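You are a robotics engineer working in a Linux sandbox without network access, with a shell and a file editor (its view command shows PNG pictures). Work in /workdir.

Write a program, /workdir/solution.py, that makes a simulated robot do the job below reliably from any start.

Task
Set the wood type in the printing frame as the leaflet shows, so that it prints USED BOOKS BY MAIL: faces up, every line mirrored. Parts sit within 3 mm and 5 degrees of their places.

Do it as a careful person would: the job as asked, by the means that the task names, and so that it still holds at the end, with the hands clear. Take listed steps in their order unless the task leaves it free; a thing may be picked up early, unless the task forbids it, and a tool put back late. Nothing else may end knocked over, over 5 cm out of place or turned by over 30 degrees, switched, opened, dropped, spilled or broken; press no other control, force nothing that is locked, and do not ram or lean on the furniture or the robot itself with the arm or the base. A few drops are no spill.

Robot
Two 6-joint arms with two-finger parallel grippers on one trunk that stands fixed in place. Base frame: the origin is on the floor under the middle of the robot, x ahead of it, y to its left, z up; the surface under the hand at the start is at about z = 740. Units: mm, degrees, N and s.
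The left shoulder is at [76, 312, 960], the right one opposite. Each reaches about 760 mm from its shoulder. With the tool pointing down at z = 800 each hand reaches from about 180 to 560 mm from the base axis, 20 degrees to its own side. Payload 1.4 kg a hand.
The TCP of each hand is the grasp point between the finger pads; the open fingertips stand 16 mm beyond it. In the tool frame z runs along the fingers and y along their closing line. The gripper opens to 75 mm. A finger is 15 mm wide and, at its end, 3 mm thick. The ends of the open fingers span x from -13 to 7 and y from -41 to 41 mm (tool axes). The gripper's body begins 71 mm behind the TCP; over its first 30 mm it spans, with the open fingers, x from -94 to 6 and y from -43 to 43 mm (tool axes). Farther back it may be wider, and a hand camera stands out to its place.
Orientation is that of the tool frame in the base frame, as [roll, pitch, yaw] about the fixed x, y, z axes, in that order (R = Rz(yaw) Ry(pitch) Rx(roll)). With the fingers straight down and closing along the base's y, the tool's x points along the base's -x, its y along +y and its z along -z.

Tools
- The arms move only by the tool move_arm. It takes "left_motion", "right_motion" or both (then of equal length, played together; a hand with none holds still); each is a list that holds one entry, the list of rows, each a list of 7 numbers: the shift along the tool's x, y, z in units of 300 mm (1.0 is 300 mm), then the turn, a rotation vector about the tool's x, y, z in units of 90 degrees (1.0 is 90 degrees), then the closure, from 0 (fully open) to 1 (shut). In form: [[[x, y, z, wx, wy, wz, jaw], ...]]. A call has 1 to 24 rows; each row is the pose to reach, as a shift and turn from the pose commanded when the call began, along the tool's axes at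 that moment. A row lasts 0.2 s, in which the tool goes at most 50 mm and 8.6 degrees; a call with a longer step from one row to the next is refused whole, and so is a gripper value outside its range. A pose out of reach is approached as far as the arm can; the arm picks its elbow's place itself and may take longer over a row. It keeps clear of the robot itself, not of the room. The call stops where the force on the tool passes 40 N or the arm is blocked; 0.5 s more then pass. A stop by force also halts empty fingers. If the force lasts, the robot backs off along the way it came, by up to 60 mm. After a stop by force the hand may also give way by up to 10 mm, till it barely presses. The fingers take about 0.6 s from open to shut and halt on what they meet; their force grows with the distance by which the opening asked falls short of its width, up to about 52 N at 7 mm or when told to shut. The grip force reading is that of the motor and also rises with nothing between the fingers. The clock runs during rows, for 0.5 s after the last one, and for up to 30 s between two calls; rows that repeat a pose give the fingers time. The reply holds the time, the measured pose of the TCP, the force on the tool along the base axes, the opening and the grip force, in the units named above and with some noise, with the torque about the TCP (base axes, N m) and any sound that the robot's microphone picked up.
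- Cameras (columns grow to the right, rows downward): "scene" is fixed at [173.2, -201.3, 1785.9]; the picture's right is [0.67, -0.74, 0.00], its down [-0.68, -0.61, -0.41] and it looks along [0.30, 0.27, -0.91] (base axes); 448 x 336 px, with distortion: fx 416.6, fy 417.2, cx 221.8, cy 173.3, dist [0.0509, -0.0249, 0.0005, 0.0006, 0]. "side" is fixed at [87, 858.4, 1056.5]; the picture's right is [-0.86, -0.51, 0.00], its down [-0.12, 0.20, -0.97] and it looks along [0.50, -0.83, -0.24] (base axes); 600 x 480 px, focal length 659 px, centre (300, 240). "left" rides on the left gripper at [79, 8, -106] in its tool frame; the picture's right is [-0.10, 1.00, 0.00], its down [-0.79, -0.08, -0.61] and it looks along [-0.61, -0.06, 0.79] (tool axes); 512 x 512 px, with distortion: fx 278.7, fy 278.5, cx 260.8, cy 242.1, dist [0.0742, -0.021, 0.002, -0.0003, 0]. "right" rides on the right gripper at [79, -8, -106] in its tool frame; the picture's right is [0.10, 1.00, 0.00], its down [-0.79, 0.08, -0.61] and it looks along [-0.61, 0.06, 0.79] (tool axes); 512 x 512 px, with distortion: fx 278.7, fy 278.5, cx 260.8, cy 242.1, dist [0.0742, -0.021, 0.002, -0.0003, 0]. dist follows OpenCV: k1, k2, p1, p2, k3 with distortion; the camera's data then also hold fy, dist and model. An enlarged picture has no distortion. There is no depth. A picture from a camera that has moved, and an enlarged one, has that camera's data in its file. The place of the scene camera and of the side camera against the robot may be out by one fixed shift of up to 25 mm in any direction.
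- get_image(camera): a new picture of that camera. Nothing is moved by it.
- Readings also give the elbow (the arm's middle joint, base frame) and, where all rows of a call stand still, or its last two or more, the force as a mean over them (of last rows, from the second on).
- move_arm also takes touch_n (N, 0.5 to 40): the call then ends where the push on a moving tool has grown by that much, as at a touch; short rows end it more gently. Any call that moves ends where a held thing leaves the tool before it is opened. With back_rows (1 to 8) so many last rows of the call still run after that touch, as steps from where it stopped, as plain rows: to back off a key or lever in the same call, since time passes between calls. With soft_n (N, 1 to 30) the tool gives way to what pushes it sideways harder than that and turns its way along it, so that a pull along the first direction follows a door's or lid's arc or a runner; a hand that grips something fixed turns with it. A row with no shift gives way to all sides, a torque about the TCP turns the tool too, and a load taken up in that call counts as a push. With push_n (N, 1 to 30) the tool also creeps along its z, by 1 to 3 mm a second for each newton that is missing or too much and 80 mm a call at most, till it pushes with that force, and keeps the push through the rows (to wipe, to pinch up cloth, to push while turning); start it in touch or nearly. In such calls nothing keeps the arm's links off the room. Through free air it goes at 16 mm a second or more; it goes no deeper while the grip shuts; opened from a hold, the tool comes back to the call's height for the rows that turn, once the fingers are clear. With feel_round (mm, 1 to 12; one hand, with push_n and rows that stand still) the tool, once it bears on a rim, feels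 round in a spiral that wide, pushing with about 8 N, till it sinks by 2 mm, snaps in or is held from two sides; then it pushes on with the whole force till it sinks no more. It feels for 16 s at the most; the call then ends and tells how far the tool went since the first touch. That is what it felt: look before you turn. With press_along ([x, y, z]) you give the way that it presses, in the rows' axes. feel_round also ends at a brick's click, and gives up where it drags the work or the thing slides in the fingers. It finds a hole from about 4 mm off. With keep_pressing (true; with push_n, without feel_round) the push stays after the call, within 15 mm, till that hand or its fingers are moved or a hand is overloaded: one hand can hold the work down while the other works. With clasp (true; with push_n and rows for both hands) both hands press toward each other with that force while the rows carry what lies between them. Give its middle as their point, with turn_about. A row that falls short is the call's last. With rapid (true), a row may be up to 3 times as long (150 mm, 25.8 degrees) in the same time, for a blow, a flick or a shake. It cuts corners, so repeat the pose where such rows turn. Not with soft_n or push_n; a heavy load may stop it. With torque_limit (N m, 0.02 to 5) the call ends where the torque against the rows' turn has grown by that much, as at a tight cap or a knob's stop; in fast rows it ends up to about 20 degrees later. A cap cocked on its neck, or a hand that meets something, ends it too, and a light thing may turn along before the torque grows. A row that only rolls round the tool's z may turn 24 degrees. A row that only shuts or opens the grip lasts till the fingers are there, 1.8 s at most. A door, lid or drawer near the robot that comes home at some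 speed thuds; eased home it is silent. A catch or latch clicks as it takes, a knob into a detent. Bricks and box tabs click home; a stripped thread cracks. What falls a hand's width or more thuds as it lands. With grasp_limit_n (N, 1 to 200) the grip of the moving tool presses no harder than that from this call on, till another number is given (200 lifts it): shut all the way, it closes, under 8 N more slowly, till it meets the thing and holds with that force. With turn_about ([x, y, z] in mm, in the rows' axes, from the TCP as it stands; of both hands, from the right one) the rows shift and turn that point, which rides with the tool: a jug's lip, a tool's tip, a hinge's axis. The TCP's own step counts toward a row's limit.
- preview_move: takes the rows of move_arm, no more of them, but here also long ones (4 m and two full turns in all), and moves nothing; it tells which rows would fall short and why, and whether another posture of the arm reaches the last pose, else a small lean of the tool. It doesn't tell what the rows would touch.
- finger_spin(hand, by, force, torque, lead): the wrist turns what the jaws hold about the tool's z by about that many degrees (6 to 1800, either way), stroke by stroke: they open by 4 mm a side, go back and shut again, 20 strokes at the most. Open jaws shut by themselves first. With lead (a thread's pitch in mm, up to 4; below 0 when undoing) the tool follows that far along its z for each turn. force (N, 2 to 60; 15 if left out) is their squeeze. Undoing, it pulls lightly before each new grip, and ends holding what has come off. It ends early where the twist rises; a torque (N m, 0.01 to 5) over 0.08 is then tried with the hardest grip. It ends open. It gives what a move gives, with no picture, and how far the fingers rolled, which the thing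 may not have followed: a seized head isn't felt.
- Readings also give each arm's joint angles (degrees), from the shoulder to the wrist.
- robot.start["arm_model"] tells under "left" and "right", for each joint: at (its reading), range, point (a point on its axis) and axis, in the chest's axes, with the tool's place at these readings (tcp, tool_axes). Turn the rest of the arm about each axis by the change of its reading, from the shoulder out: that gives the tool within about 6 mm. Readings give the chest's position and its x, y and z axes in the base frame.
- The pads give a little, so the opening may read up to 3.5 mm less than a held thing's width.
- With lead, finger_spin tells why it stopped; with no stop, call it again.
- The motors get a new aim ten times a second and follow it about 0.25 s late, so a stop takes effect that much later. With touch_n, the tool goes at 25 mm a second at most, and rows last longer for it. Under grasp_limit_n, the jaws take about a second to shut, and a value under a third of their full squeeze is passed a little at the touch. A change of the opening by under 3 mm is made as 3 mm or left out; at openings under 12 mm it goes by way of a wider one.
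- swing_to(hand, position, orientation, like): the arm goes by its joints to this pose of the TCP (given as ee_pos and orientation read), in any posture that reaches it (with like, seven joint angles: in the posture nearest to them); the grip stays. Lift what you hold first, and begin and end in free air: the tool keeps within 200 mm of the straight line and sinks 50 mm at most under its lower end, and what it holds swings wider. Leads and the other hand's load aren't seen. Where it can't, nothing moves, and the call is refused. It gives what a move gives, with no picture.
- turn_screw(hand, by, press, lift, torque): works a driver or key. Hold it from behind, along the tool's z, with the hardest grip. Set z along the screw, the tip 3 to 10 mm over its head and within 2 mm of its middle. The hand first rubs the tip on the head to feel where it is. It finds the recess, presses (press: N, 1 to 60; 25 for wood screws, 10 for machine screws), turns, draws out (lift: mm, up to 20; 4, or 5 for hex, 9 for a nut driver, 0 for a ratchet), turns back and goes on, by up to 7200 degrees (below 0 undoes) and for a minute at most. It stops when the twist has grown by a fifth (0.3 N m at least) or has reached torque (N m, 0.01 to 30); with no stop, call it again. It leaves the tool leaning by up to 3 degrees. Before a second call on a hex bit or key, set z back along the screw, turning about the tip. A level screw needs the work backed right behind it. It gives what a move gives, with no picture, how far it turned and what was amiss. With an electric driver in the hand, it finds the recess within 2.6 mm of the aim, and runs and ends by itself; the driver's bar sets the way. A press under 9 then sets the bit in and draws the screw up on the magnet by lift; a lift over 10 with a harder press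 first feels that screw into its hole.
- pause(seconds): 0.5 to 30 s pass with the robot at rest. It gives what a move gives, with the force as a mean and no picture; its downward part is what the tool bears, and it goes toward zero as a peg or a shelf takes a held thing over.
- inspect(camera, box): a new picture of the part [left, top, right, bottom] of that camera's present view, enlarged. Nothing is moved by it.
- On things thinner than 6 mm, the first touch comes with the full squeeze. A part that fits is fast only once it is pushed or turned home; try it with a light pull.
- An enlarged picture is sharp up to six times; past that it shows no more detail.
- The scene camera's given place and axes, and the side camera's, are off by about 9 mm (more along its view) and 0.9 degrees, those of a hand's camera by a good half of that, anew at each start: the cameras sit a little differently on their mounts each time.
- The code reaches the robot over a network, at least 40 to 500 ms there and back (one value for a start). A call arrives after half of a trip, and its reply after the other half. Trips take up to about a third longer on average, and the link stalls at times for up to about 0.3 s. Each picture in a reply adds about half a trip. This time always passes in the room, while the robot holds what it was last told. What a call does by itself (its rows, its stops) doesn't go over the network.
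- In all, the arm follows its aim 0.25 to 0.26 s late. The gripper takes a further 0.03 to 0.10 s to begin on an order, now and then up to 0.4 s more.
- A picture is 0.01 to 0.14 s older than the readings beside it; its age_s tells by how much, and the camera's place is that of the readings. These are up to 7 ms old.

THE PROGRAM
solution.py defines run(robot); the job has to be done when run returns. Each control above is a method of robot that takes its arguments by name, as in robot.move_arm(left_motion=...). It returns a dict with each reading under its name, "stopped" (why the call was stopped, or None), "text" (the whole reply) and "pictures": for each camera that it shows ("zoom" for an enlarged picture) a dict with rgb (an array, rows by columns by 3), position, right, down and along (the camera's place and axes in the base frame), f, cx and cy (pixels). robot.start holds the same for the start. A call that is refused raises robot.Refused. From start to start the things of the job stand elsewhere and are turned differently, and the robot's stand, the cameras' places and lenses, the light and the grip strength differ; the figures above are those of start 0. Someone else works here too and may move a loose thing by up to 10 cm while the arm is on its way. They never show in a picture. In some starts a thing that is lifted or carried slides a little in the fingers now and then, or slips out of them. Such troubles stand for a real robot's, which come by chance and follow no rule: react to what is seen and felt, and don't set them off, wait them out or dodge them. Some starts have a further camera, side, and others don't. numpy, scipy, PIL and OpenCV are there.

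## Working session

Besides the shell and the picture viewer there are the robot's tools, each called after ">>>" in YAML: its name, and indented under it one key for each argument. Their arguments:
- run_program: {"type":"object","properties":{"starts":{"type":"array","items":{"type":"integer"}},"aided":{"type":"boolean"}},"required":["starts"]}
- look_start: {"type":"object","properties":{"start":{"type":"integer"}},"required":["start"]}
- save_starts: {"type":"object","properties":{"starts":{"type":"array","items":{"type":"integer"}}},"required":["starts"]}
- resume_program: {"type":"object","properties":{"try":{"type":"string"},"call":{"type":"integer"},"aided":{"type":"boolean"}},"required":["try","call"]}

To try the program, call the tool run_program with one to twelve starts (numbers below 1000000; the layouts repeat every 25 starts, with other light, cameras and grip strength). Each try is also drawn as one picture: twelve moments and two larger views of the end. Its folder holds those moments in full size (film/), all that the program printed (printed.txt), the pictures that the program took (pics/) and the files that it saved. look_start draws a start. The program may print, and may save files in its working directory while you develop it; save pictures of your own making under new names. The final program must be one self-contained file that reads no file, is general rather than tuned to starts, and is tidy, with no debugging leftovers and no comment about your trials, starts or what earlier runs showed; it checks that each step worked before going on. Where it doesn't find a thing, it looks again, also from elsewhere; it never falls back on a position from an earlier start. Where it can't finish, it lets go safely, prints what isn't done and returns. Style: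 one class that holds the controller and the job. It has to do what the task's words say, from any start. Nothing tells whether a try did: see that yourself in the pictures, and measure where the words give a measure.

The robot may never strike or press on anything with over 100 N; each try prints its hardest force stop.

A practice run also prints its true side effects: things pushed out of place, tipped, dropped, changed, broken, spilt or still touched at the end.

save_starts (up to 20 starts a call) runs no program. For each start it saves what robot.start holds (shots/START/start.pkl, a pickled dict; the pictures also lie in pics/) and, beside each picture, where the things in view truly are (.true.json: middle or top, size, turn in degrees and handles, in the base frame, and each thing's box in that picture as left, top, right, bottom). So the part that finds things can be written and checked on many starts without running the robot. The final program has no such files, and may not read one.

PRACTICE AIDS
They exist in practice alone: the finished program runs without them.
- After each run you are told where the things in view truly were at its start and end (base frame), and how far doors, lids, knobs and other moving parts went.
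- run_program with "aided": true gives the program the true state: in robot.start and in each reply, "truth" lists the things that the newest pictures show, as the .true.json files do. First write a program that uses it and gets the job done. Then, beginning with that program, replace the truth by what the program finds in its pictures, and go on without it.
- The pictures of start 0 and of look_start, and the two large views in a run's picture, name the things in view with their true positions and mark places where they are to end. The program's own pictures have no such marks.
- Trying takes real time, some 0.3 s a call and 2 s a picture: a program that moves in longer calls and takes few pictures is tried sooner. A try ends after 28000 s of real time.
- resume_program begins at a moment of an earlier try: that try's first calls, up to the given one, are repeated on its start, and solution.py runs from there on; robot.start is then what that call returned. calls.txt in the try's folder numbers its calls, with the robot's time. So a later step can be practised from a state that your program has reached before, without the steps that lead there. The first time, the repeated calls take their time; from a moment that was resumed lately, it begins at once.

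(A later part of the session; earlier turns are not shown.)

```bash
cd /workdir && cat src/c_job.py
```

```text
# ---------------------------------------------------------------- the controller and the job

WORK_X, WORK_Y = 372.0, 60.0        # how far ahead, and at most aside, the frame's slots are all in reach
TRANSIT = 46.0                      # height over the table at which things are carried
HOVER = 31.0                        # height over a grip from which the hand looks at it
BITE = 11.0                         # how far the fingertips reach down a block that is to be set
GRIP_N = 20
MISHAPS = 25
HOOK_TILT = 9.0


class Typesetter:
    """Looks with the cameras, moves the arms and sets the type. A failed step raises RuntimeError."""

    def __init__(self, robot):
        self.robot = robot
        start = robot.start
        chest = pose(Rotation.from_matrix(np.transpose(start["chest axes"])).as_matrix(), start["chest position"])
        self.lenses = {name: start["pictures"][name] for name in ("scene", "left", "right")}
        self.gains = {"scene": white_balance(self.lenses["scene"]["rgb"]), "left": np.ones(3), "right": np.ones(3)}
        self.arms = {name: NS(name=name, side=side, chain=make_chain(start["arm_model"][name], chest), flaws=np.zeros(12),
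                              mount=np.zeros(6), lead=np.zeros(6), jaw=0., tips=[], block=None, hold=None, width=0.,
                              parked=False)
                     for name, side in (("left", 1), ("right", -1))}
        self.take_readings(start)
        for arm in self.arms.values():
            arm.command = arm.read
            arm.eye = inv(arm.read) @ camera_pose(self.lenses[arm.name])
        self.table = TABLE
        self.scene_fix = np.eye(4)
        self.bare_frame = frame_shape()
        self.frame = NS(shape=self.bare_frame, T=None, drift=np.eye(4))
        self.sightings, self.frame_places = [], []
        self.shapes, self.slots = {}, []
        for y, depth, letters, widths in LINES:
            row = []
            for k, (letter, width) in enumerate(zip(letters, widths)):
                shape = self.shapes.setdefault((letter, depth), block_shape(letter, width, depth))
                row.append(NS(shape=shape, x=sum(widths[:k]) + width / 2 - HALF_ROW, y=y, row=row, index=k, seat=None))
            self.slots += row
        self.loose, self.homes, self.spots = [], [], []
        self.bad_spots, self.bad_grips = [], Counter()

    # ------------------------------------------------------------ moving

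    def take_readings(self, reply):
        for name, arm in self.arms.items():
            arm.read = pose(Rotation.from_euler("xyz", reply[name + "_orientation"], degrees=True).as_matrix(),
                            reply[name + "_ee_pos"])
            arm.q = np.radians(reply[name + "_joint angles"])[JOINTS]
            arm.opening, arm.force = reply[name + "_width"], np.array(reply[name + "_wrist_force"])

    def hand(self, arm):
        return true_pose(arm.chain, arm.flaws, arm.q, arm.read)

    def read_joints(self, arm, T):
        q = inverse(arm.chain, shift(*-arm.flaws[9:]) @ T)
        return q - joint_error(arm.chain, arm.flaws, q)

    def command_for(self, arm, T):
        """The pose to command so that the hand truly comes to T, or as near as a bent elbow allows."""
        inward = np.r_[(arm.chain.points[0] - T[:3, 3])[:2], 0]
        for _ in range(40):
            if inverse(arm.chain, T)[2] > ELBOW_LEAST:
                break
            T = shift(*inward / norm(inward)) @ T
        q = self.read_joints(arm, T)
        T = inv(true_pose(arm.chain, arm.flaws, q, np.eye(4))) @ T
        return pose(rotation(np.radians(arm.lead[3:])) @ T[:3, :3], T[:3, 3] + arm.lead[:3])

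    def strain(self, arm, *poses):
        """How near the poses bring the arm to the ends of its joints; infinite if one is out of reach."""
        worst = 0
        for T in poses:
            body = apply(T, HAND)
            if (body[:, 2] < np.where(body[:, 0] < BEAM_FRONT, BEAM_TOP, self.table + 36)).any():
                return np.inf
            q = np.array([inverse(arm.chain, T), self.read_joints(arm, T)])
            room = np.degrees(np.minimum(q - arm.chain.limits[:, 0], arm.chain.limits[:, 1] - q)).min(0) - JOINT_MARGIN
            if room.min() < 0:
                return np.inf
            worst = max(worst, np.clip(1 - room / [10, 10, 15, 10, 10, 12], 0, 1).sum())
        return worst

    def reaches(self, arm, *poses):
        return self.strain(arm, *poses) < np.inf

    def drive(self, arm, poses, step=35, free=True, **options):
        """Lead the hand through true poses. In free air, learn by how much the arm trails its command."""
        commands = [arm.command]
        for T in poses:
            last = commands[-1]
            d = offset(last, self.command_for(arm, T))
            count = int(max(norm(d[:3]) / step, norm(d[3:]) / min(8, step / 2))) + 1
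            commands += [nudge(last, d * (k + 1) / count) for k in range(count)]
        commands = commands[1:] + commands[-1:] * (3 if step > 20 else 1)
        for first in range(0, len(commands), 22):
            batch = commands[first:first + 22]
            rows = [[*(offset(arm.command, T) / [300, 300, 300, 90, 90, 90]).tolist(), arm.jaw] for T in batch]
            reply = self.robot.move_arm(**{arm.name + "_motion": [rows]}, **options)
            self.take_readings(reply)
            arm.command, arm.parked = batch[-1], False
            if reply["stopped"]:
                arm.command = arm.read
                raise RuntimeError(f"the {arm.name} arm stopped: {reply['stopped']}")
        if free:
            arm.lead = np.r_[arm.command[:3, 3] - arm.read[:3, 3], turn_of(arm.command @ inv(arm.read))]

    def move(self, arm, poses, tolerance, step=35):
        """Drive through free air, then correct till the hand is within tolerance (mm) of the last pose."""
        for _ in range(4):
            self.drive(arm, poses, step)
            miss = offset(poses[-1], self.hand(arm))
            if max(norm(miss[:3]), 2 * norm(miss[3:])) < tolerance:
                return
            if norm(arm.lead[:3]) > 35:
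                break
            poses = poses[-1:]
        if norm(miss[:3]) > tolerance + 4:
            arm.lead = np.zeros(6)
            self.drive(arm, [self.hand(arm)])
            raise RuntimeError(f"the {arm.name} hand is held up")

    def lifted(self, arm, T):
        """T, raised where needed so that the hand and its load pass over the type and the robot's beam."""
        points = np.vstack([finger_points(75, sign) for sign in (-1, 1)])
        if arm.block:
            points = np.vstack([points, apply(arm.hold, arm.block.shape.corners)])
        body = apply(T, HAND)
        rises = [0, self.table + TRANSIT - apply(T, points)[:, 2].min(), *(BEAM_TOP - body[body[:, 0] < BEAM_FRONT, 2])]
        return shift(0, 0, max(rises)) @ T

    def travel(self, arm, goal, tolerance=4):
        """Go up, across by the joints and down to goal, with the other arm out of the way."""
        self.park(but=arm)
        self.fly(arm, goal, tolerance)

    def fly(self, arm, goal, tolerance):
        ends = [self.lifted(arm, T) for T in (self.hand(arm), goal)]
        q0, q1 = (inverse(arm.chain, T) for T in ends)
        d = offset(*ends)
        count = int(max(norm(d[:3]) / 36, norm(d[3:]) / 7, np.degrees(abs(q1 - q0).max()) / 7)) + 1
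        shares = (1 - np.cos(np.pi * np.arange(1, count) / count)) / 8 + .75 * np.arange(1, count) / count
        between = [self.lifted(arm, forward(arm.chain, q0 + share * (q1 - q0))[0]) for share in shares]
        self.move(arm, [ends[0], *between, ends[1], goal], tolerance, 45)

    def park(self, but=None):
        for arm in self.arms.values():
            if arm is not but and not arm.parked:
                self.fly(arm, pose(downward(0), [260, 400 * arm.side, self.table + 170]), 15)
                arm.parked = True

    def grip(self, arm, opening, force=200):
        arm.jaw = 1 - min(opening, 75) / 75
        self.take_readings(self.robot.move_arm(**{arm.name + "_motion": [[[0, 0, 0, 0, 0, 0, arm.jaw]]]}, grasp_limit_n=force))

    # ------------------------------------------------------------ looking

    def camera(self, name, picture=None):
        """The true pose of a camera, now or when it took the picture."""
        if name == "scene":
            return self.scene_fix @ camera_pose(picture or self.lenses[name])
        arm = self.arms[name]
        read = camera_pose(picture) if picture else arm.read @ arm.eye
        return nudge(true_pose(arm.chain, arm.flaws, arm.q, read), arm.mount)

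    def look(self, name, centre, radius):
        """An enlarged picture of the ball about centre, with the camera's own hand blanked out."""
        lens = self.lenses[name]
        size = np.array(np.shape(lens["rgb"])[1::-1])
        x, y, z = apply(inv(self.camera(name)), centre)
        ring = np.array([[x, y]]) + radius * norm([x, y, z]) / max(z, 1) * np.array([[-1, 0], [1, 0], [0, -1], [0, 1]])
        ring = np.clip(ring / max(z, 1), -1, 1)
        ring *= 1 + lens["dist"][0] * (ring ** 2).sum(1, keepdims=True)
        ring = ring * lens["f"] + [lens["cx"], lens["cy"]]
        extent = np.clip(np.ptp(ring, axis=0), size / 6, size)
        low = np.clip((ring.min(0) + ring.max(0) - extent) / 2, 0, size - extent)
        picture = self.robot.inspect(camera=name, box=np.r_[low, low + extent].astype(int).tolist())["pictures"]["zoom"]
        view = make_view(picture, self.camera(name, picture), self.gains[name])
        view.read = camera_pose(picture)
        if name in self.arms:
            arm = self.arms[name]
            for sign in (-1, 1):
                blank_out(view, apply(self.hand(arm), finger_points(arm.opening, sign, 1.5)))
            blank_out(view, apply(self.hand(arm), list(product((10, -94), (-90, 90), (-66, -80)))))
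        return view

    def viewpoints(self, arm, target, distances):
        """Poses from which the hand's camera sees target clear of the fingers, the most upright first."""
        heading = np.degrees(np.arctan2(*(target - arm.chain.points[0])[1::-1]))
        found = []
        for lean, sway, yaw, distance in product((0, 12, 24, 34), (0, -16, 16), (-20, 20, -60, 60, -100, 100), distances):
            R = about("z", heading) @ about("y", -lean) @ about("x", sway) @ downward(yaw)
            T = pose(R, target - R @ (distance * np.array([-.2, 0, .98]) + arm.eye[:3, 3]))
            if T[2, 3] > self.table + 100 and self.strain(arm, T) < .6:
                found.append(T)
        return found

    def on_table(self, T):
        """T made level and put on the table."""
        return pose(about("z", yaw_of(T)), [T[0, 3], T[1, 3], self.table])

    def spot_frame(self, view, centre, half, yaws):
        """The frame as the picture shows it within half of centre, or None."""
        def settle(T, reaches):
            for reach in reaches:
                found = fit(view, self.frame.shape, T, [20, 20, 15, 3, 3, 8], reach)
                T = found.T
            return found

        for T in match_frame(view, centre, half, yaws)[:5]:
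            found = settle(T, (10, 3))
            if found.score > .5:
                along = [settle(found.T @ shift(slip, 0, 0), (5, 2)) for slip in (-14, 14)]
                found = max([found, *along], key=lambda body: body.score)
            if found.score > .65:
                return found
        return None

    def note_frame(self, T):
        """Note where the frame was seen. The calibrated place is kept while the frame has not moved."""
        T = self.on_table(T)
        kept = [place for place in self.frame_places[-1:] if (np.abs(offset(place, T)) < [4, 4, 1, 1, 1, 1]).all()]
        self.frame.T = kept[0] if kept else T

    def find_frame(self):
        """Search the table for the frame, from above and then with the hands."""
        self.park()
        middle = np.array([430, 0, self.table])
        for name in ("scene", *self.arms):
            if name in self.arms:
                self.travel(self.arms[name], self.viewpoints(self.arms[name], middle, (380, 320))[0])
            found = self.spot_frame(self.look(name, middle, 300), middle, 240, range(0, 360, 6))
            if found:
                closer = self.spot_frame(self.look(name, found.T[:3, 3], 150), found.T[:3, 3], 15, [yaw_of(found.T)])
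                return self.note_frame((closer or found).T)
        raise RuntimeError("the printing frame is not to be seen")

    # ------------------------------------------------------------ calibrating

    def see_fingertips(self, arm):
        """Picture the fingertips over bare table: they tell where the camera sits on the hand."""
        for x, y in ((280, 350), (240, 420), (230, 300)):
            self.travel(arm, pose(downward(0), [x, y * arm.side, self.table + 130]), 10)
            arm.tips = []
            for opening in (24, 60):
                self.grip(arm, opening)
                view = self.look(arm.name, apply(self.hand(arm), [5, 0, 15]), 52)
                view.T = arm.eye
                points = np.array([[5.5, sign * (arm.opening / 2 + 1.7), 15.5] for sign in (-1, 1)])
                pixels = fingertips(view, project(view, points))
                if pixels is not None:
                    arm.tips.append(NS(f=view.f, c=view.c, points=points, pixels=pixels))
            solved = least_squares(lambda mount: self.mount_misses(arm, mount), np.zeros(6))
            if len(arm.tips) == 2 and solved.cost < 25:
                arm.mount = solved.x
                self.gains[arm.name] = white_balance(view.rgb)
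                return
        arm.tips = []
        raise RuntimeError(f"the {arm.name} fingertips are not to be seen")

    def mount_misses(self, arm, mount):
        T = nudge(arm.eye, mount)
        return np.concatenate([mount / [6, 6, 8, .6, .6, .6]] + [
            ((project(NS(T=T, f=tip.f, c=tip.c), tip.points) - tip.pixels) / tip.f * 700).ravel() for tip in arm.tips])

    def calibrate(self):
        """Fit the arms' flaws, the cameras' mounts and the frame's places to all sightings of the frame.

        Sightings that disagree with the rest are dropped.
        """
        arms = list(self.arms.values())

        def unpack(x):
            return ({arm.name: np.split(x[18 * k:18 * k + 18], [12]) for k, arm in enumerate(arms)},
                    [pose(about("z", yaw), [px, py, x[36]]) for px, py, yaw in x[37:].reshape(-1, 3)])

        def misses(x):
            values, places = unpack(x)
            out = [[(x[36] - TABLE) / 1], (x - guess)[37:] / 50]
            for arm in arms:
                flaws, mount = values[arm.name]
                ahead = pose(downward(0), [350, 290 * arm.side, 840])
                out += [flaws[:9] / [1, 1.5, 1.5, 3, 3, 3, 4, 4, 4], self.mount_misses(arm, mount),
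                        (true_pose(arm.chain, flaws, inverse(arm.chain, ahead), ahead) - ahead)[:3, 3] / 4]
            for seen in self.sightings:
                flaws, mount = values[seen.name]
                camera = nudge(true_pose(self.arms[seen.name].chain, flaws, seen.q, seen.read), mount)
                out.append(seen.weight @ offset(places[seen.place], camera @ seen.frame))
            return np.concatenate(out)

        guess = x = np.concatenate([np.r_[arm.flaws, arm.mount] for arm in arms] + [[self.table]]
                                   + [[T[0, 3], T[1, 3], yaw_of(T)] for T in self.frame_places])
        while self.sightings:
            solved = least_squares(misses, x, max_nfev=4)
            x, errors = solved.x, norm(solved.fun[-6 * len(self.sightings):].reshape(-1, 6), axis=1)
            if errors.max() < 5:
                break
            del self.sightings[errors.argmax()]
        values, self.frame_places = unpack(x)
        for arm in arms:
            arm.flaws, arm.mount = values[arm.name]
        self.table, self.frame.T = x[36], self.frame_places[-1]

    def sight_frame(self, arm):
        view = self.look(arm.name, self.frame.T[:3, 3], 175)
        found = self.spot_frame(view, self.frame.T[:3, 3], 70, yaw_of(self.frame.T) + np.arange(-16, 17, 4))
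        if found:
            spread = 4 * inv(found.info) + np.diag(np.square([1, 1, .7, .2, .2, .25]))
            self.sightings.append(NS(name=arm.name, q=arm.q, read=view.read, frame=inv(view.T) @ found.T,
                                     weight=np.linalg.cholesky(inv(spread)).T, place=len(self.frame_places) - 1))
        return found

    def study_frame(self, count):
        """Look at the frame from count postures of each arm, as unlike as can be, and calibrate."""
        place = len(self.frame_places)
        self.frame_places.append(self.frame.T)
        for arm in self.arms.values():
            options = self.viewpoints(arm, self.frame.T[:3, 3], (270, 330))
            joints = np.array([inverse(arm.chain, T) for T in options]) * [1, 1, 1, 1, 1.5, .4]
            chosen = [0]
            while len(chosen) < count:
                chosen.append(int(norm(joints[:, None] - joints[chosen], axis=2).min(1).argmax()))
            for k in sorted(chosen, key=lambda k: joints[k, 5]):
                self.travel(arm, options[k], 20)
                self.sight_frame(arm)
        self.calibrate()
        agreed = [seen.name for seen in self.sightings if seen.place == place]
        if any(agreed.count(name) < count - 1 for name in self.arms):
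            self.sightings = [seen for seen in self.sightings if seen.place != place]
            del self.frame_places[place]
            raise RuntimeError("the views of the frame do not agree")
        self.align_scene()

    def align_scene(self):
        """Tie the scene camera to the arms by the frame that both see."""
        self.park()
        found = self.spot_frame(self.look("scene", self.frame.T[:3, 3], 190), self.frame.T[:3, 3], 70, [yaw_of(self.frame.T)])
        if found:
            self.scene_fix = self.frame.T @ inv(pose(about("z", yaw_of(found.T)), found.T[:3, 3])) @ self.scene_fix

    # ------------------------------------------------------------ bringing the frame within reach

    def clash(self, T, opening, bodies):
        """How many of a set of points on the fingers come within a millimetre of the bodies."""
        sections = ((16, -7, 3.5), (11, -12, 5), (5, -18, 7), (-5, -28, 10), (-20, -43, 15))
        points = apply(T, [(x, sign * (opening / 2 + y), z) for z, back, thick in sections
                           for x in np.linspace(back, 6, 6) for y in (0, thick) for sign in (-1, 1)])
        count = 0
        for body in bodies:
            if norm(body.T[:2, 3] - T[:2, 3]) < 180:
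                inside = apply(inv(body.T), points)[:, None]
                top = body.shape.high + [1, 1, 0] + np.outer(body.shape.stuff == WOOD, [0, 0, TYPE_H - BODY_H])
                count += ((inside > body.shape.low - 1) & (inside < top)).all(2).any(1).sum()
        return count

    def way_to_work(self):
        x, y = self.frame.T[:2, 3]
        return np.array([WORK_X - x, np.clip(y, -WORK_Y, WORK_Y) - y, 0])

    def wall_grip(self, route):
        """The arm and the grip on a wall of the frame that best draw it along route."""
        F = self.frame.T
        way = F[:3, :3].T @ route / norm(route)
        walls = [(x, y, yaw) for x in np.linspace(-66, 66, 7) for y in (-84, 84) for yaw in (0, 180)]
        walls += [(x, y, yaw) for x in (-90, 90) for y in (-58, -8, 0, 8, 58) for yaw in (-90, 90)]
        options = []
        for (x, y, yaw), tilt in product(walls, (0, -14, 14, -28, 28)):
            cost = abs(x * way[1] - y * way[0]) + abs(tilt) + 80 * (x * way[0] + y * way[1] < 0)
            options.append((cost, F @ pinch_pose(downward(yaw, tilt), [x, y], FLOOR + 2)))
        for (_, T), arm in product(sorted(options, key=lambda option: option[0]), self.arms.values()):
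            if (self.reaches(arm, *(shift(*step) @ T for step in [(0, 0, 0), (0, 0, 40), route]))
                    and not self.clash(T, 32, self.obstacles())):
                return arm, T
        raise RuntimeError("no wall of the frame can be gripped")

    def draw_frame(self):
        """Draw the frame by a wall to where it can be filled."""
        route = self.way_to_work()
        arm, T = self.wall_grip(route)
        self.grip(arm, 32)
        self.travel(arm, shift(0, 0, 40) @ T)
        found = self.spot_frame(self.look(arm.name, self.frame.T[:3, 3], 170), self.frame.T[:3, 3], 10, [yaw_of(self.frame.T)])
        if not found or norm(found.T[:3, 3] - self.frame.T[:3, 3]) > 12:
            return self.find_frame()
        T = shift(*(found.T - self.frame.T)[:2, 3], 0) @ T
        self.move(arm, [shift(0, 0, 20) @ T], 2)
        self.drive(arm, [T], 10, free=False)
        self.grip(arm, 0)
        rest = arm.lead
        try:
            for _ in range(50):
                here = self.hand(arm)[:3, 3]
                left = (T[:3, 3] + route - here)[:2]
                if norm(left) < 4 or norm(arm.force[:2]) > 30 or not 8 < arm.opening < 20:
                    break
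                ahead = np.r_[left * min(1, 14 / norm(left)), np.clip((arm.force[2] + 4) * .7, -3, 6)]
                self.drive(arm, [pose(T[:3, :3], here + ahead)], 10)
        finally:
            arm.lead = rest
            self.drive(arm, [self.hand(arm)], 12, free=False)
            self.grip(arm, 32)
        self.frame.T = self.on_table(self.hand(arm) @ inv(T) @ self.frame.T)
        self.drive(arm, [shift(0, 0, 40) @ self.hand(arm)], 15)
        self.refind_frame(arm)

    def refind_frame(self, arm):
        self.travel(arm, self.viewpoints(arm, self.frame.T[:3, 3], (300, 250))[0], 10)
        found = self.spot_frame(self.look(arm.name, self.frame.T[:3, 3], 260), self.frame.T[:3, 3], 130, range(0, 360, 6))
        if found:
            self.frame.T = self.on_table(found.T)
        else:
            self.find_frame()

    def fetch_frame(self):
        for _ in range(5):
            if norm(self.way_to_work()) < 18:
                return
            self.draw_frame()
        raise RuntimeError("the frame does not come within reach")
```

```bash
cd /workdir && cat src/d_blocks.py
```

```text
    # ------------------------------------------------------------ finding the blocks

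    def obstacles(self, but=None):
        return [self.frame, *without(self.loose, but)]

    def known_blocks(self):
        return self.loose + [NS(shape=slot.shape, T=self.frame.T @ slot.seat) for slot in self.slots if slot.seat is not None]

    def missing(self):
        """The shapes of the blocks that are neither set nor known to lie anywhere."""
        wanted = [slot.shape for slot in self.slots if slot.seat is None]
        for block in self.loose:
            wanted = without(wanted, block.shape)
        return wanted

    def on_frame(self, point, margin):
        return (np.abs(apply(inv(self.frame.T), point)[:2]) < np.array([97, 91]) + margin).all()

    def unknown_wood(self, view, centre, half):
        for known in self.known_blocks():
            blank_out(view, apply(known.T, known.shape.corners + np.sign(known.shape.corners - [0, 0, 1]) * [2, 2, 3]))
        return sorted((point for point in wood_patches(view, centre, half) if point[0] > BEAM_FRONT - 30
                       and min(norm((point - arm.chain.points[0])[:2]) for arm in self.arms.values()) < 680),
                      key=lambda point: point[0] + abs(point[1]) / 3)

    def identify(self, view, point, tipped, least):
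        """Add the block at point to the loose ones, if it is one of those missing and fits at least that well."""
        shapes = {shape.name: shape for shape in self.missing()}.values()
        options = [(shape, about("z", yaw) @ R) for shape in shapes for R in (TIPPED if tipped else [np.eye(3)])
                   for yaw in range(0, 360, 9)]
        for level in (FLOOR, RIM, FLOOR + TYPE_H) if self.on_frame(point, 10) else (2,):
            found = options and recognise(view, point + [0, 0, level], 20, options, self.obstacles())
            if (found and found.score > least and in_full_view(view, found)
                    and all(norm(middle(found) - middle(known)) > 12 for known in self.known_blocks())):
                self.loose.append(found)
                return

    def scan(self, name, centre, half, least):
        """Look closely at the wood that a camera shows within half of centre, for upright blocks first."""
        for tipped in (False, True):
            patches = self.unknown_wood(self.look(name, centre, half), centre, half) if self.missing() else []
            while patches and self.missing():
                group = [point for point in patches if norm(point - patches[0]) < 118]
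                aim = (np.min(group, 0) + np.max(group, 0)) / 2
                view = self.look(name, aim + [0, 0, BODY_H], 95)
                tried = []
                for _ in range(14):
                    fresh = [point for point in self.unknown_wood(view, aim, 95) if norm(point - aim) < 80
                             and all(norm(point - other) > 8 for other in tried)]
                    if not fresh:
                        break
                    tried.append(fresh[0])
                    self.identify(view, fresh[0], tipped, least)
                patches = [point for point in patches[1:] if norm(point - aim) > 65]

    def survey(self):
        """Find all loose blocks: from above, then with the hands' cameras, then once more and less strictly."""
        before, self.loose = self.loose, []
        table_middle = np.array([430, 0, self.table])
        self.park()
        self.find_spots(self.look("scene", table_middle, 420))
        self.scan("scene", table_middle, 600, .78)
        for arm, (x, y) in product(self.arms.values(), ((330, 60), (560, 80), (590, 290), (560, 450), (330, 300))):
            centre = np.array([x, y * arm.side, self.table])
            for T in self.viewpoints(arm, centre, (330, 270))[:1] if self.missing() else ():
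                self.travel(arm, T, 20)
                self.scan(arm.name, centre, 190, .72)
        self.park()
        self.scan("scene", table_middle, 600, .6)
        self.homes = self.homes or [middle(block) for block in self.loose]
        for block in self.loose:
            if block.shape.letter in SYMMETRIC and tilt_of(block.T) < 45:
                earlier = [b for b in before if b.shape is block.shape and norm(middle(b) - middle(block)) < 130]
                if block.T[:3, 1] @ (earlier[0].T[:3, 1] if earlier else [1, 0, 0]) < 0:
                    block.T = block.T @ pose(about("z", 180))

    def find_spots(self, view):
        """List places to put a block down, with how uneven the table looks there."""
        self.spots = []
        for x, y in product(range(230, 520, 47), range(-282, 283, 47)):
            place = np.array([x, y, self.table])
            image, valid = rectify(view, place, 38, 3)
            colours = chroma(cv2.blur(image, (3, 3))).reshape(-1, 2)
            self.spots.append(NS(place=place, doubt=12 * colours.std(0).sum() + 3 * (not valid.all())))

    def sight(self, arm, block):
        """Measure anew where a loose block lies. False if it lies the other way round than was thought."""
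        foot = np.r_[middle(block)[:2], apply(block.T, block.shape.corners)[:, 2].min()]
        view = self.look(arm.name, middle(block), 60)
        ends = (0,) if block.shape.letter in SYMMETRIC else (0, 180)
        fits = [recognise(view, foot, 18, [(block.shape, about("z", turn) @ block.T[:3, :3] @ about("z", end))
                                           for turn in (-8, 0, 8)], self.obstacles(block)) for end in ends]
        if not any(fits):
            raise RuntimeError(f"the {block.shape.name} block is no longer where it lay")
        k = np.argmax([found.score + .04 * (end == 0) if found else 0 for found, end in zip(fits, ends)])
        block.T = fits[k].T
        if tilt_of(block.T) < 4:
            block.T = pose(about("z", yaw_of(block.T)), block.T[:3, 3])
        return k == 0

    # ------------------------------------------------------------ planning

    def grip_key(self, shape, arm, hold):
        return shape.name, arm.name, *np.round(hold[1, :3])

    def grips(self, block, deepest):
        """The ways in which a hand can take a block, with its fingertips at most deepest under its top."""
        size = np.array([block.shape.width, block.shape.depth, BODY_H])
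        others, ways = self.obstacles(block), []
        for axis, sign, tilt in product((0, 1), (1, -1), (0, 10, -10, 20, -20, 28, -28, 36)):
            y = sign * block.T[:3, axis]
            if abs(y[2]) > .5:
                continue
            x = np.cross(y, [0, 0, 1]) / norm(y[:2])
            base = pose(np.c_[x, y, np.cross(x, y)], middle(block))
            top = np.abs(base[:3, 2] @ block.T[:3, :3]) @ size / 2
            for bite, slack in product((min(deepest, 2 * top - 5), 9, 6.5), (8, 5, 3)):
                T = base @ pinch_pose(downward(0, tilt), [0, 0], top - bite)
                if not self.clash(T, size[axis] + 2 * slack, others):
                    hold = inv(T) @ block.T
                    for arm in self.arms.values():
                        cost = abs(tilt) / 8 + (8 - slack) / 3 + (bite < 9) + 2 * self.strain(arm, T, shift(0, 0, HOVER) @ T)
                        cost += self.bad_grips[self.grip_key(block.shape, arm, hold)]
                        ways.append(NS(arm=arm, hold=hold, width=size[axis], slack=slack, cost=cost,
                                       direct=axis == 1 and abs(tilt) <= 20 and tilt_of(block.T) < 20))
                    break
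        return sorted((way for way in ways if way.cost < np.inf), key=lambda way: way.cost)

    def hooked(self, slot, side, x, inside, z, tilt):
        """A block's pose in the frame: tilted toward one long wall of its row, its low edge inside of it and at z."""
        edge = slot.y + side * ((slot.shape.depth + PLAY) / 2 - inside)
        return shift(x, edge, z) @ pose(about("x", -side * tilt)) @ shift(0, -side * slot.shape.depth / 2, 0)

    def slot_strain(self, arm, hold, slot, side):
        seats = (self.hooked(slot, side, slot.x, 0, z, tilt) for z, tilt in ((FLOOR, 0), (RIM, HOOK_TILT), (TRANSIT, HOOK_TILT)))
        return self.strain(arm, *(self.frame.T @ T @ inv(hold) for T in seats))

    def slot_cost(self, arm, hold, slot):
        return 3 * min(self.slot_strain(arm, hold, slot, side) for side in (-1, 1))

    def slot_grips(self, slot):
        """The best grips with which a hand can set a block into slot."""
        ways = []
        for arm, yaw, tilt in product(self.arms.values(), (0, 180), (0, 10, -10, 20, -20)):
            hold = inv(pinch_pose(downward(yaw, tilt), [0, 0], BODY_H - BITE))
            cost = abs(tilt) / 8 + self.slot_cost(arm, hold, slot) + self.bad_grips[self.grip_key(slot.shape, arm, hold)]
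            ways.append(NS(arm=arm, hold=hold, cost=cost))
        return sorted((way for way in ways if way.cost < np.inf), key=lambda way: way.cost)[:6]

    def resting_poses(self, block, hold):
        """Poses of a held block on the free spots of the table, as upright as the hand's tilt allows."""
        lean = np.degrees(np.arctan2(-hold[0, 2], -hold[2, 2]))
        tilt = np.clip(lean, -28, 40)
        points = np.vstack([apply(hold, block.shape.corners), finger_points(0, 1)])
        others = [middle(b) for b in self.loose if b is not block]
        for spot in self.spots:
            if not self.on_frame(spot.place, 52) and all(norm(spot.place - other) > 75 for other in others):
                cost = spot.doubt + abs(lean - tilt) / 3 + 6 * any(norm(spot.place - home) < 105 for home in self.homes)
                cost += 2 * sum(norm(spot.place - bad) < 60 for bad in self.bad_spots)
                for yaw in range(0, 360, 30):
                    R = downward(yaw, tilt)
                    place = spot.place - np.r_[(R @ hold[:3, 3])[:2], (points @ R.T)[:, 2].min()]
                    yield NS(T=pose(R, place) @ hold, cost=cost)

    def best_rest(self, block, way, slot):
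        """Where to put a block down that is held this way, so that it can best be taken up for slot."""
        onward = self.slot_grips(slot) if slot else []
        best = NS(T=None, cost=np.inf)
        rests = list(self.resting_poses(block, way.hold))
        for rest in rests:
            rest.cost += (norm(rest.T[:2, 3] - block.T[:2, 3]) + norm(rest.T[:2, 3] - self.frame.T[:2, 3])) / 400
        for rest in sorted(rests, key=lambda rest: rest.cost):
            if rest.cost > best.cost:
                break
            hand = rest.T @ inv(way.hold)
            rest.cost += 2 * self.strain(way.arm, hand, shift(0, 0, HOVER) @ hand)
            if rest.cost < best.cost and onward and tilt_of(rest.T) < 30:
                hands = [self.on_table(rest.T) @ inv(then.hold) for then in onward]
                rest.cost += min(12, *(then.cost + 2 * self.strain(then.arm, T, shift(0, 0, HOVER) @ T) + .3 * (then.arm is not way.arm)
                                       for then, T in zip(onward, hands)))
            best = min(best, rest, key=lambda option: option.cost)
        return best

    def plan(self, block, slot):
        """The grip for a block's next move, and where it is put down if it cannot go straight into slot."""
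        best = NS(cost=np.inf, way=None, rest=None)
        for way in self.grips(block, BITE) if slot else ():
            cost = way.cost + self.slot_cost(way.arm, way.hold, slot) if way.direct else np.inf
            if cost < best.cost:
                best = NS(cost=cost, way=way, rest=None)
        for way in self.grips(block, BITE + 4) if best.cost > 3 else ():
            if way.cost + 3 < best.cost:
                rest = self.best_rest(block, way, slot)
                if way.cost + 3 + rest.cost < best.cost:
                    best = NS(cost=way.cost + 3 + rest.cost, way=way, rest=rest.T)
        return best

    # ------------------------------------------------------------ handling the blocks

    def lower(self, arm, goal):
        """Sink to goal, unless something is in the way."""
        self.drive(arm, [goal], 12, free=False)
        if self.hand(arm)[2, 3] - goal[2, 3] > 5:
            raise RuntimeError(f"something is under the {arm.name} hand")

    def rise(self, arm):
        self.drive(arm, [self.lifted(arm, shift(0, 0, 3) @ self.hand(arm))], 14)

    def holding(self, arm):
        return arm.block is not None and abs(arm.opening + 1 - arm.width) < 3.5

    def release(self, arm, slack):
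        self.grip(arm, arm.width + 2 * slack)
        arm.block = None
        self.rise(arm)

    def measure_hold(self, arm, view, others):
        """Measure how the block sits between the fingers; it may have slid or swung. False if it does not show."""
        if not self.holding(arm):
            raise RuntimeError(f"the {arm.block.shape.name} block has slipped from the fingers")
        across = np.abs(arm.hold[1, :3]) > .7
        sigma = np.r_[np.where(across, 1.5, 4), np.where(across, 6, 1.5)]
        hand = self.hand(arm)
        guesses = [(hand @ arm.hold, 1)]
        for slide, swing in product((0, 4, -4, 8, 12), (0, 12, -12)):
            swung = shift(0, 0, 12) @ pose(about("y", swing)) @ shift(0, 0, -12)
            guesses.append((shift(0, 0, -slide) @ hand @ swung @ arm.hold, 3.5))
        best = best_fit(view, arm.block.shape, guesses, sigma, others, held=True)
        if best.score > .55:
            arm.hold, arm.block.T = inv(hand) @ best.T, best.T
        return best.score > .55

    def pick(self, block, way):
        """Take a block up. False if the close look calls for another plan."""
        arm = way.arm
        self.grip(arm, way.width + 2 * way.slack)
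        self.travel(arm, shift(0, 0, HOVER) @ block.T @ inv(way.hold), 3)
        for _ in range(5):
            if not self.sight(arm, block):
                return False
            goal = block.T @ inv(way.hold)
            miss = offset(shift(0, 0, HOVER) @ goal, self.hand(arm))
            if norm(miss[:2]) < 1 + way.slack / 5 and abs(miss[2]) < 6 and norm(miss[3:]) < 2.5:
                break
            self.move(arm, [shift(0, 0, HOVER) @ goal], 1.2)
        self.lower(arm, goal)
        self.move(arm, [goal], 1.5, 12)
        self.grip(arm, 0, GRIP_N)
        arm.block, arm.width, arm.hold = block, way.width, way.hold
        self.loose = without(self.loose, block)
        if not self.holding(arm):
            raise RuntimeError(f"the fingers missed the {block.shape.name} block")
        self.rise(arm)
        return True

    def put_down(self, arm, target):
        """Put the held block on the table at target."""
        block, planned = arm.block, arm.hold
        self.travel(arm, shift(0, 0, HOVER) @ target @ inv(planned), 3)
        self.measure_hold(arm, self.look(arm.name, apply(self.hand(arm), [0, 0, 15]), 50), [])
        goal = target @ inv(arm.hold)
        if tilt_of(target) > 4 or not self.reaches(arm, goal):
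            goal = target @ inv(planned)
        lowest = apply(goal, np.vstack([apply(arm.hold, block.shape.corners), finger_points(arm.width, 1)]))[:, 2].min()
        goal = shift(0, 0, self.table - lowest - .5) @ goal
        self.bad_spots.append(target[:3, 3])
        self.lower(arm, goal)
        self.bad_spots.pop()
        block.T = self.hand(arm) @ arm.hold
        self.release(arm, 8)
        if tilt_of(block.T) < 15:
            block.T = self.on_table(block.T)
            self.loose.append(block)
        else:
            self.survey()

    # ------------------------------------------------------------ setting the type

    def see_row(self, arm, slot):
        """A close picture of a slot, and the frame as it shows there."""
        view = self.look(arm.name, apply(self.frame.T, [slot.x, slot.y, RIM]), 90)
        held = [NS(shape=arm.block.shape, T=self.hand(arm) @ arm.hold)] if arm.block else []
        starts = [(0, 0, 5), (0, 0, 2), (4, 0, 4), (-4, 0, 4), (0, 4, 4), (0, -4, 4)]
        guesses = [(self.frame.T @ self.frame.drift, 1.5)] + [(self.frame.T @ shift(x, y, 0), reach) for x, y, reach in starts]
        found = best_fit(view, self.frame.shape, guesses, [4, 4, 3, .5, .5, 1], held)
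        if found.score < .58 or norm(found.T[:3, 3] - self.frame.T[:3, 3]) > 9:
            raise RuntimeError("the frame is no longer where it stood")
        self.frame.drift = shift(*offset(self.frame.T, found.T)[:3])
        return view, found.T

    def see_held(self, arm, slot):
        """The frame's pose, and the held block's pose in it."""
        view, frame = self.see_row(arm, slot)
        if not self.measure_hold(arm, view, [NS(shape=self.frame.shape, T=frame)]):
            raise RuntimeError(f"the {arm.block.shape.name} block is not seen between the fingers")
        return frame, inv(frame) @ arm.block.T

    def align(self, arm, slot, seat, tolerance):
        """Look and correct till the held block is at seat in the frame. Gives the frame's pose."""
        for _ in range(6):
            frame, block = self.see_held(arm, slot)
            if (np.abs(offset(seat, block)) < tolerance).all():
                return frame
            goal = frame @ seat @ inv(arm.hold)
            if not self.reaches(arm, goal):
                break
            self.move(arm, [goal], .9, 10)
        raise RuntimeError(f"the {slot.shape.name} block cannot be brought over its slot")

    def room(self, slot):
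        """From where to where along the row there is room for a slot's block."""
        before = [s.seat[0, 3] + s.shape.width / 2 for s in slot.row[:slot.index] if s.seat is not None]
        after = [s.seat[0, 3] - s.shape.width / 2 for s in slot.row[slot.index:] if s.seat is not None]
        return max([-HALF_ROW, *before]), min([HALF_ROW, *after])

    def insert(self, arm, slot):
        """Hook the block's low edge behind a long wall, swing it level, sink it and slide it up to its neighbour."""
        start, end = self.room(slot)
        clear, pushed = start + 3.5 + slot.shape.width / 2, slot.x - 4.5
        x = pushed if end - clear - slot.shape.width / 2 < 3 else clear
        if x == pushed and slot.index == 0:
            x = clear = (start + end) / 2
        sides = sorted((-1, 1), key=lambda side: self.slot_strain(arm, arm.hold, slot, side))
        sides = [side for side in sides if self.slot_strain(arm, arm.hold, slot, side) < np.inf]
        for side in (sides * 4)[:4]:
            high, low = (self.hooked(slot, side, clear, 3, z, HOOK_TILT) for z in (TRANSIT - 2, RIM + 3))
            self.travel(arm, self.frame.T @ high @ inv(arm.hold), 2)
            frame = self.align(arm, slot, high, [2.5, 4, 4, 3, 3, 3])
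            self.move(arm, [frame @ low @ inv(arm.hold)], .9, 10)
            frame = self.align(arm, slot, low, [1.5, 1.2, 1.2, 1.5, 1.2, .7])
            bite = apply(inv(arm.hold), finger_points(arm.width, 1))[:, 2].min()
            depth = max(FLOOR + .5, RIM - bite)
            if depth > RIM - 6:
                raise RuntimeError(f"the {slot.shape.name} block sits too deep between the fingers")
            steps = [(3, RIM + 3, HOOK_TILT), (3, RIM - 2.5, HOOK_TILT), (-4, RIM - 2.5, HOOK_TILT), (-4, RIM - 4, 0), (-3, depth, 0)]
            path = [frame @ self.hooked(slot, side, x, *step) @ inv(arm.hold) for step in steps for _ in range(2)]
            self.drive(arm, path, 5, free=False)
            frame, block = self.see_held(arm, slot)
            if apply(block, slot.shape.corners[::2])[:, 2].max() < RIM - 3:
                self.drive(arm, [frame @ shift(pushed, slot.y, depth) @ inv(arm.hold)] * 2, 4, free=False)
                self.release(arm, 4.5)
                self.note_seat(slot, self.seat_gap(*self.see_row(arm, slot), slot))
                if slot.seat is None:
                    raise RuntimeError(f"the {slot.shape.name} block is not seen to sit in its slot")
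                return
            self.rise(arm)
        raise RuntimeError(f"the {slot.shape.name} block does not go into its slot")

    def seat_gap(self, view, frame, slot):
        """How far a slot's block stands off the start of its row, or None if it is not seen flat in its slot."""
        others = [NS(shape=forme_shape(self.bare_frame, without(self.slots, slot)), T=frame)]
        place = frame @ shift(slot.x, slot.y, FLOOR)
        found = best_fit(view, slot.shape, [(place @ shift(gap, 0, 0), 2.5) for gap in (.5, 4)], [3, 1, 2, 2, 2, 2], others)
        miss = offset(place, found.T) - [2.5, 0, 0, 0, 0, 0]
        if found.score > .6 and (np.abs(miss) < [4.5, 1.5, 2.2, 3.5, 3.5, 3]).all() and face_match(view, found, others) > .5:
            return max(0, 2.5 + miss[0])
        return None

    def note_seat(self, slot, gap):
        """Note that a slot is empty (None), or by how much its block stands off the start of the row."""
        slot.seat = None if gap is None else shift(slot.x + gap, slot.y, FLOOR)
        for earlier in slot.row[:slot.index]:
            if gap is not None and earlier.seat is not None:
                earlier.seat[0, 3] = min(earlier.seat[0, 3], earlier.x + gap)
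        self.frame.shape = forme_shape(self.bare_frame, self.slots)

    def look_into(self, slot):
        """Check a slot with the hands' cameras, from one side after another."""
        self.note_seat(slot, None)
        place = apply(self.frame.T, [slot.x, slot.y, RIM])
        for arm in sorted(self.arms.values(), key=lambda arm: -arm.side * place[1]):
            for T in self.viewpoints(arm, place, (220, 260))[:1] if slot.seat is None else ():
                self.travel(arm, T, 8)
                self.note_seat(slot, self.seat_gap(*self.see_row(arm, slot), slot))

    def proofread(self):
        """Check all slots from above, and from close by those that do not look as expected."""
        self.park()
        view = self.look("scene", self.frame.T[:3, 3], 145)
        found = self.spot_frame(view, self.frame.T[:3, 3], 15, [yaw_of(self.frame.T)])
        for slot in self.slots:
            gap = self.seat_gap(view, found.T, slot) if found else None
            if (gap is None) == (slot.seat is None):
                self.note_seat(slot, gap)
            else:
                self.look_into(slot)

    # ------------------------------------------------------------ the job

    def advance(self, slot):
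        """Make the next move toward filling slot: clear the way, regrip its block or set it."""
        if self.room(slot)[1] - slot.x < slot.shape.width / 2 + 1:
            crowding = next(s for s in slot.row[slot.index:] if s.seat is not None)
            self.loose.append(NS(shape=crowding.shape, T=self.frame.T @ crowding.seat))
            self.note_seat(crowding, None)
        strays = [block for block in self.loose if self.on_frame(middle(block), 25)]
        blocks = sorted(strays, key=lambda block: -block.T[2, 3])[:1] or [b for b in self.loose if b.shape is slot.shape]
        if not blocks:
            raise RuntimeError(f"the {slot.shape.name} block is not to be seen")
        moves = [(block, self.plan(block, slot if block.shape is slot.shape and len(strays) < 2 else None)) for block in blocks]
        block, move = min(moves, key=lambda option: option[1].cost)
        for neighbour in without(self.loose, block):
            if move.way is None and norm(middle(neighbour) - middle(block)) < 70:
                move = self.plan(neighbour, None)
                block = neighbour if move.way else block
        if move.way is None:
            raise RuntimeError(f"the {block.shape.name} block cannot be gripped")
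        key = self.grip_key(block.shape, move.way.arm, move.way.hold)
        self.bad_grips[key] += 1
        if self.pick(block, move.way):
            if move.rest is None:
                self.insert(move.way.arm, slot)
            else:
                self.put_down(move.way.arm, move.rest)
        self.bad_grips[key] -= 1

    def free_hands(self):
        """Lift the hands off the work and put down what they hold."""
        for arm in self.arms.values():
            if self.holding(arm):
                self.rise(arm)
                arm.block.T = self.hand(arm) @ arm.hold
                rest = self.best_rest(arm.block, NS(arm=arm, hold=arm.hold), None)
                if rest.T is None:
                    raise RuntimeError(f"there is no place to put the {arm.block.shape.name} block down")
                self.put_down(arm, rest.T)
            elif not arm.parked:
                arm.block = None
                self.grip(arm, max(arm.opening + 6, 24))
                self.rise(arm)

    def take_stock(self):
        """Get ready, at the start or after a mishap: free the hands, then see how everything stands."""
        self.free_hands()
        for arm in self.arms.values():
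            if len(arm.tips) < 2:
                self.see_fingertips(arm)
        self.find_frame()
        if not self.frame_places:
            self.study_frame(6)
        if len(self.frame_places) < 2:
            self.fetch_frame()
            self.study_frame(4)
        else:
            self.proofread()
            if not all(self.slot_grips(slot) for slot in self.slots if slot.seat is None):
                self.fetch_frame()
        self.survey()

    def work(self):
        for _ in range(MISHAPS):
            try:
                self.take_stock()
                for _ in range(90):
                    if all(slot.seat is not None for slot in self.slots):
                        self.proofread()
                    empty = [slot for slot in self.slots if slot.seat is None]
                    if not empty:
                        self.park()
                        print("The type is set.")
                        return
                    self.advance(empty[0])
            except (RuntimeError, self.robot.Refused) as mishap:
                print(f"Taking stock again: {mishap}.")
        self.give_up()

    def give_up(self):
        try:
            self.free_hands()
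            self.park()
        except (RuntimeError, self.robot.Refused) as mishap:
            print(f"The hands are not clear: {mishap}.")
        print("Not set:", ", ".join(slot.shape.name for slot in self.slots if slot.seat is None))


def run(robot):
    Typesetter(robot).work()
```

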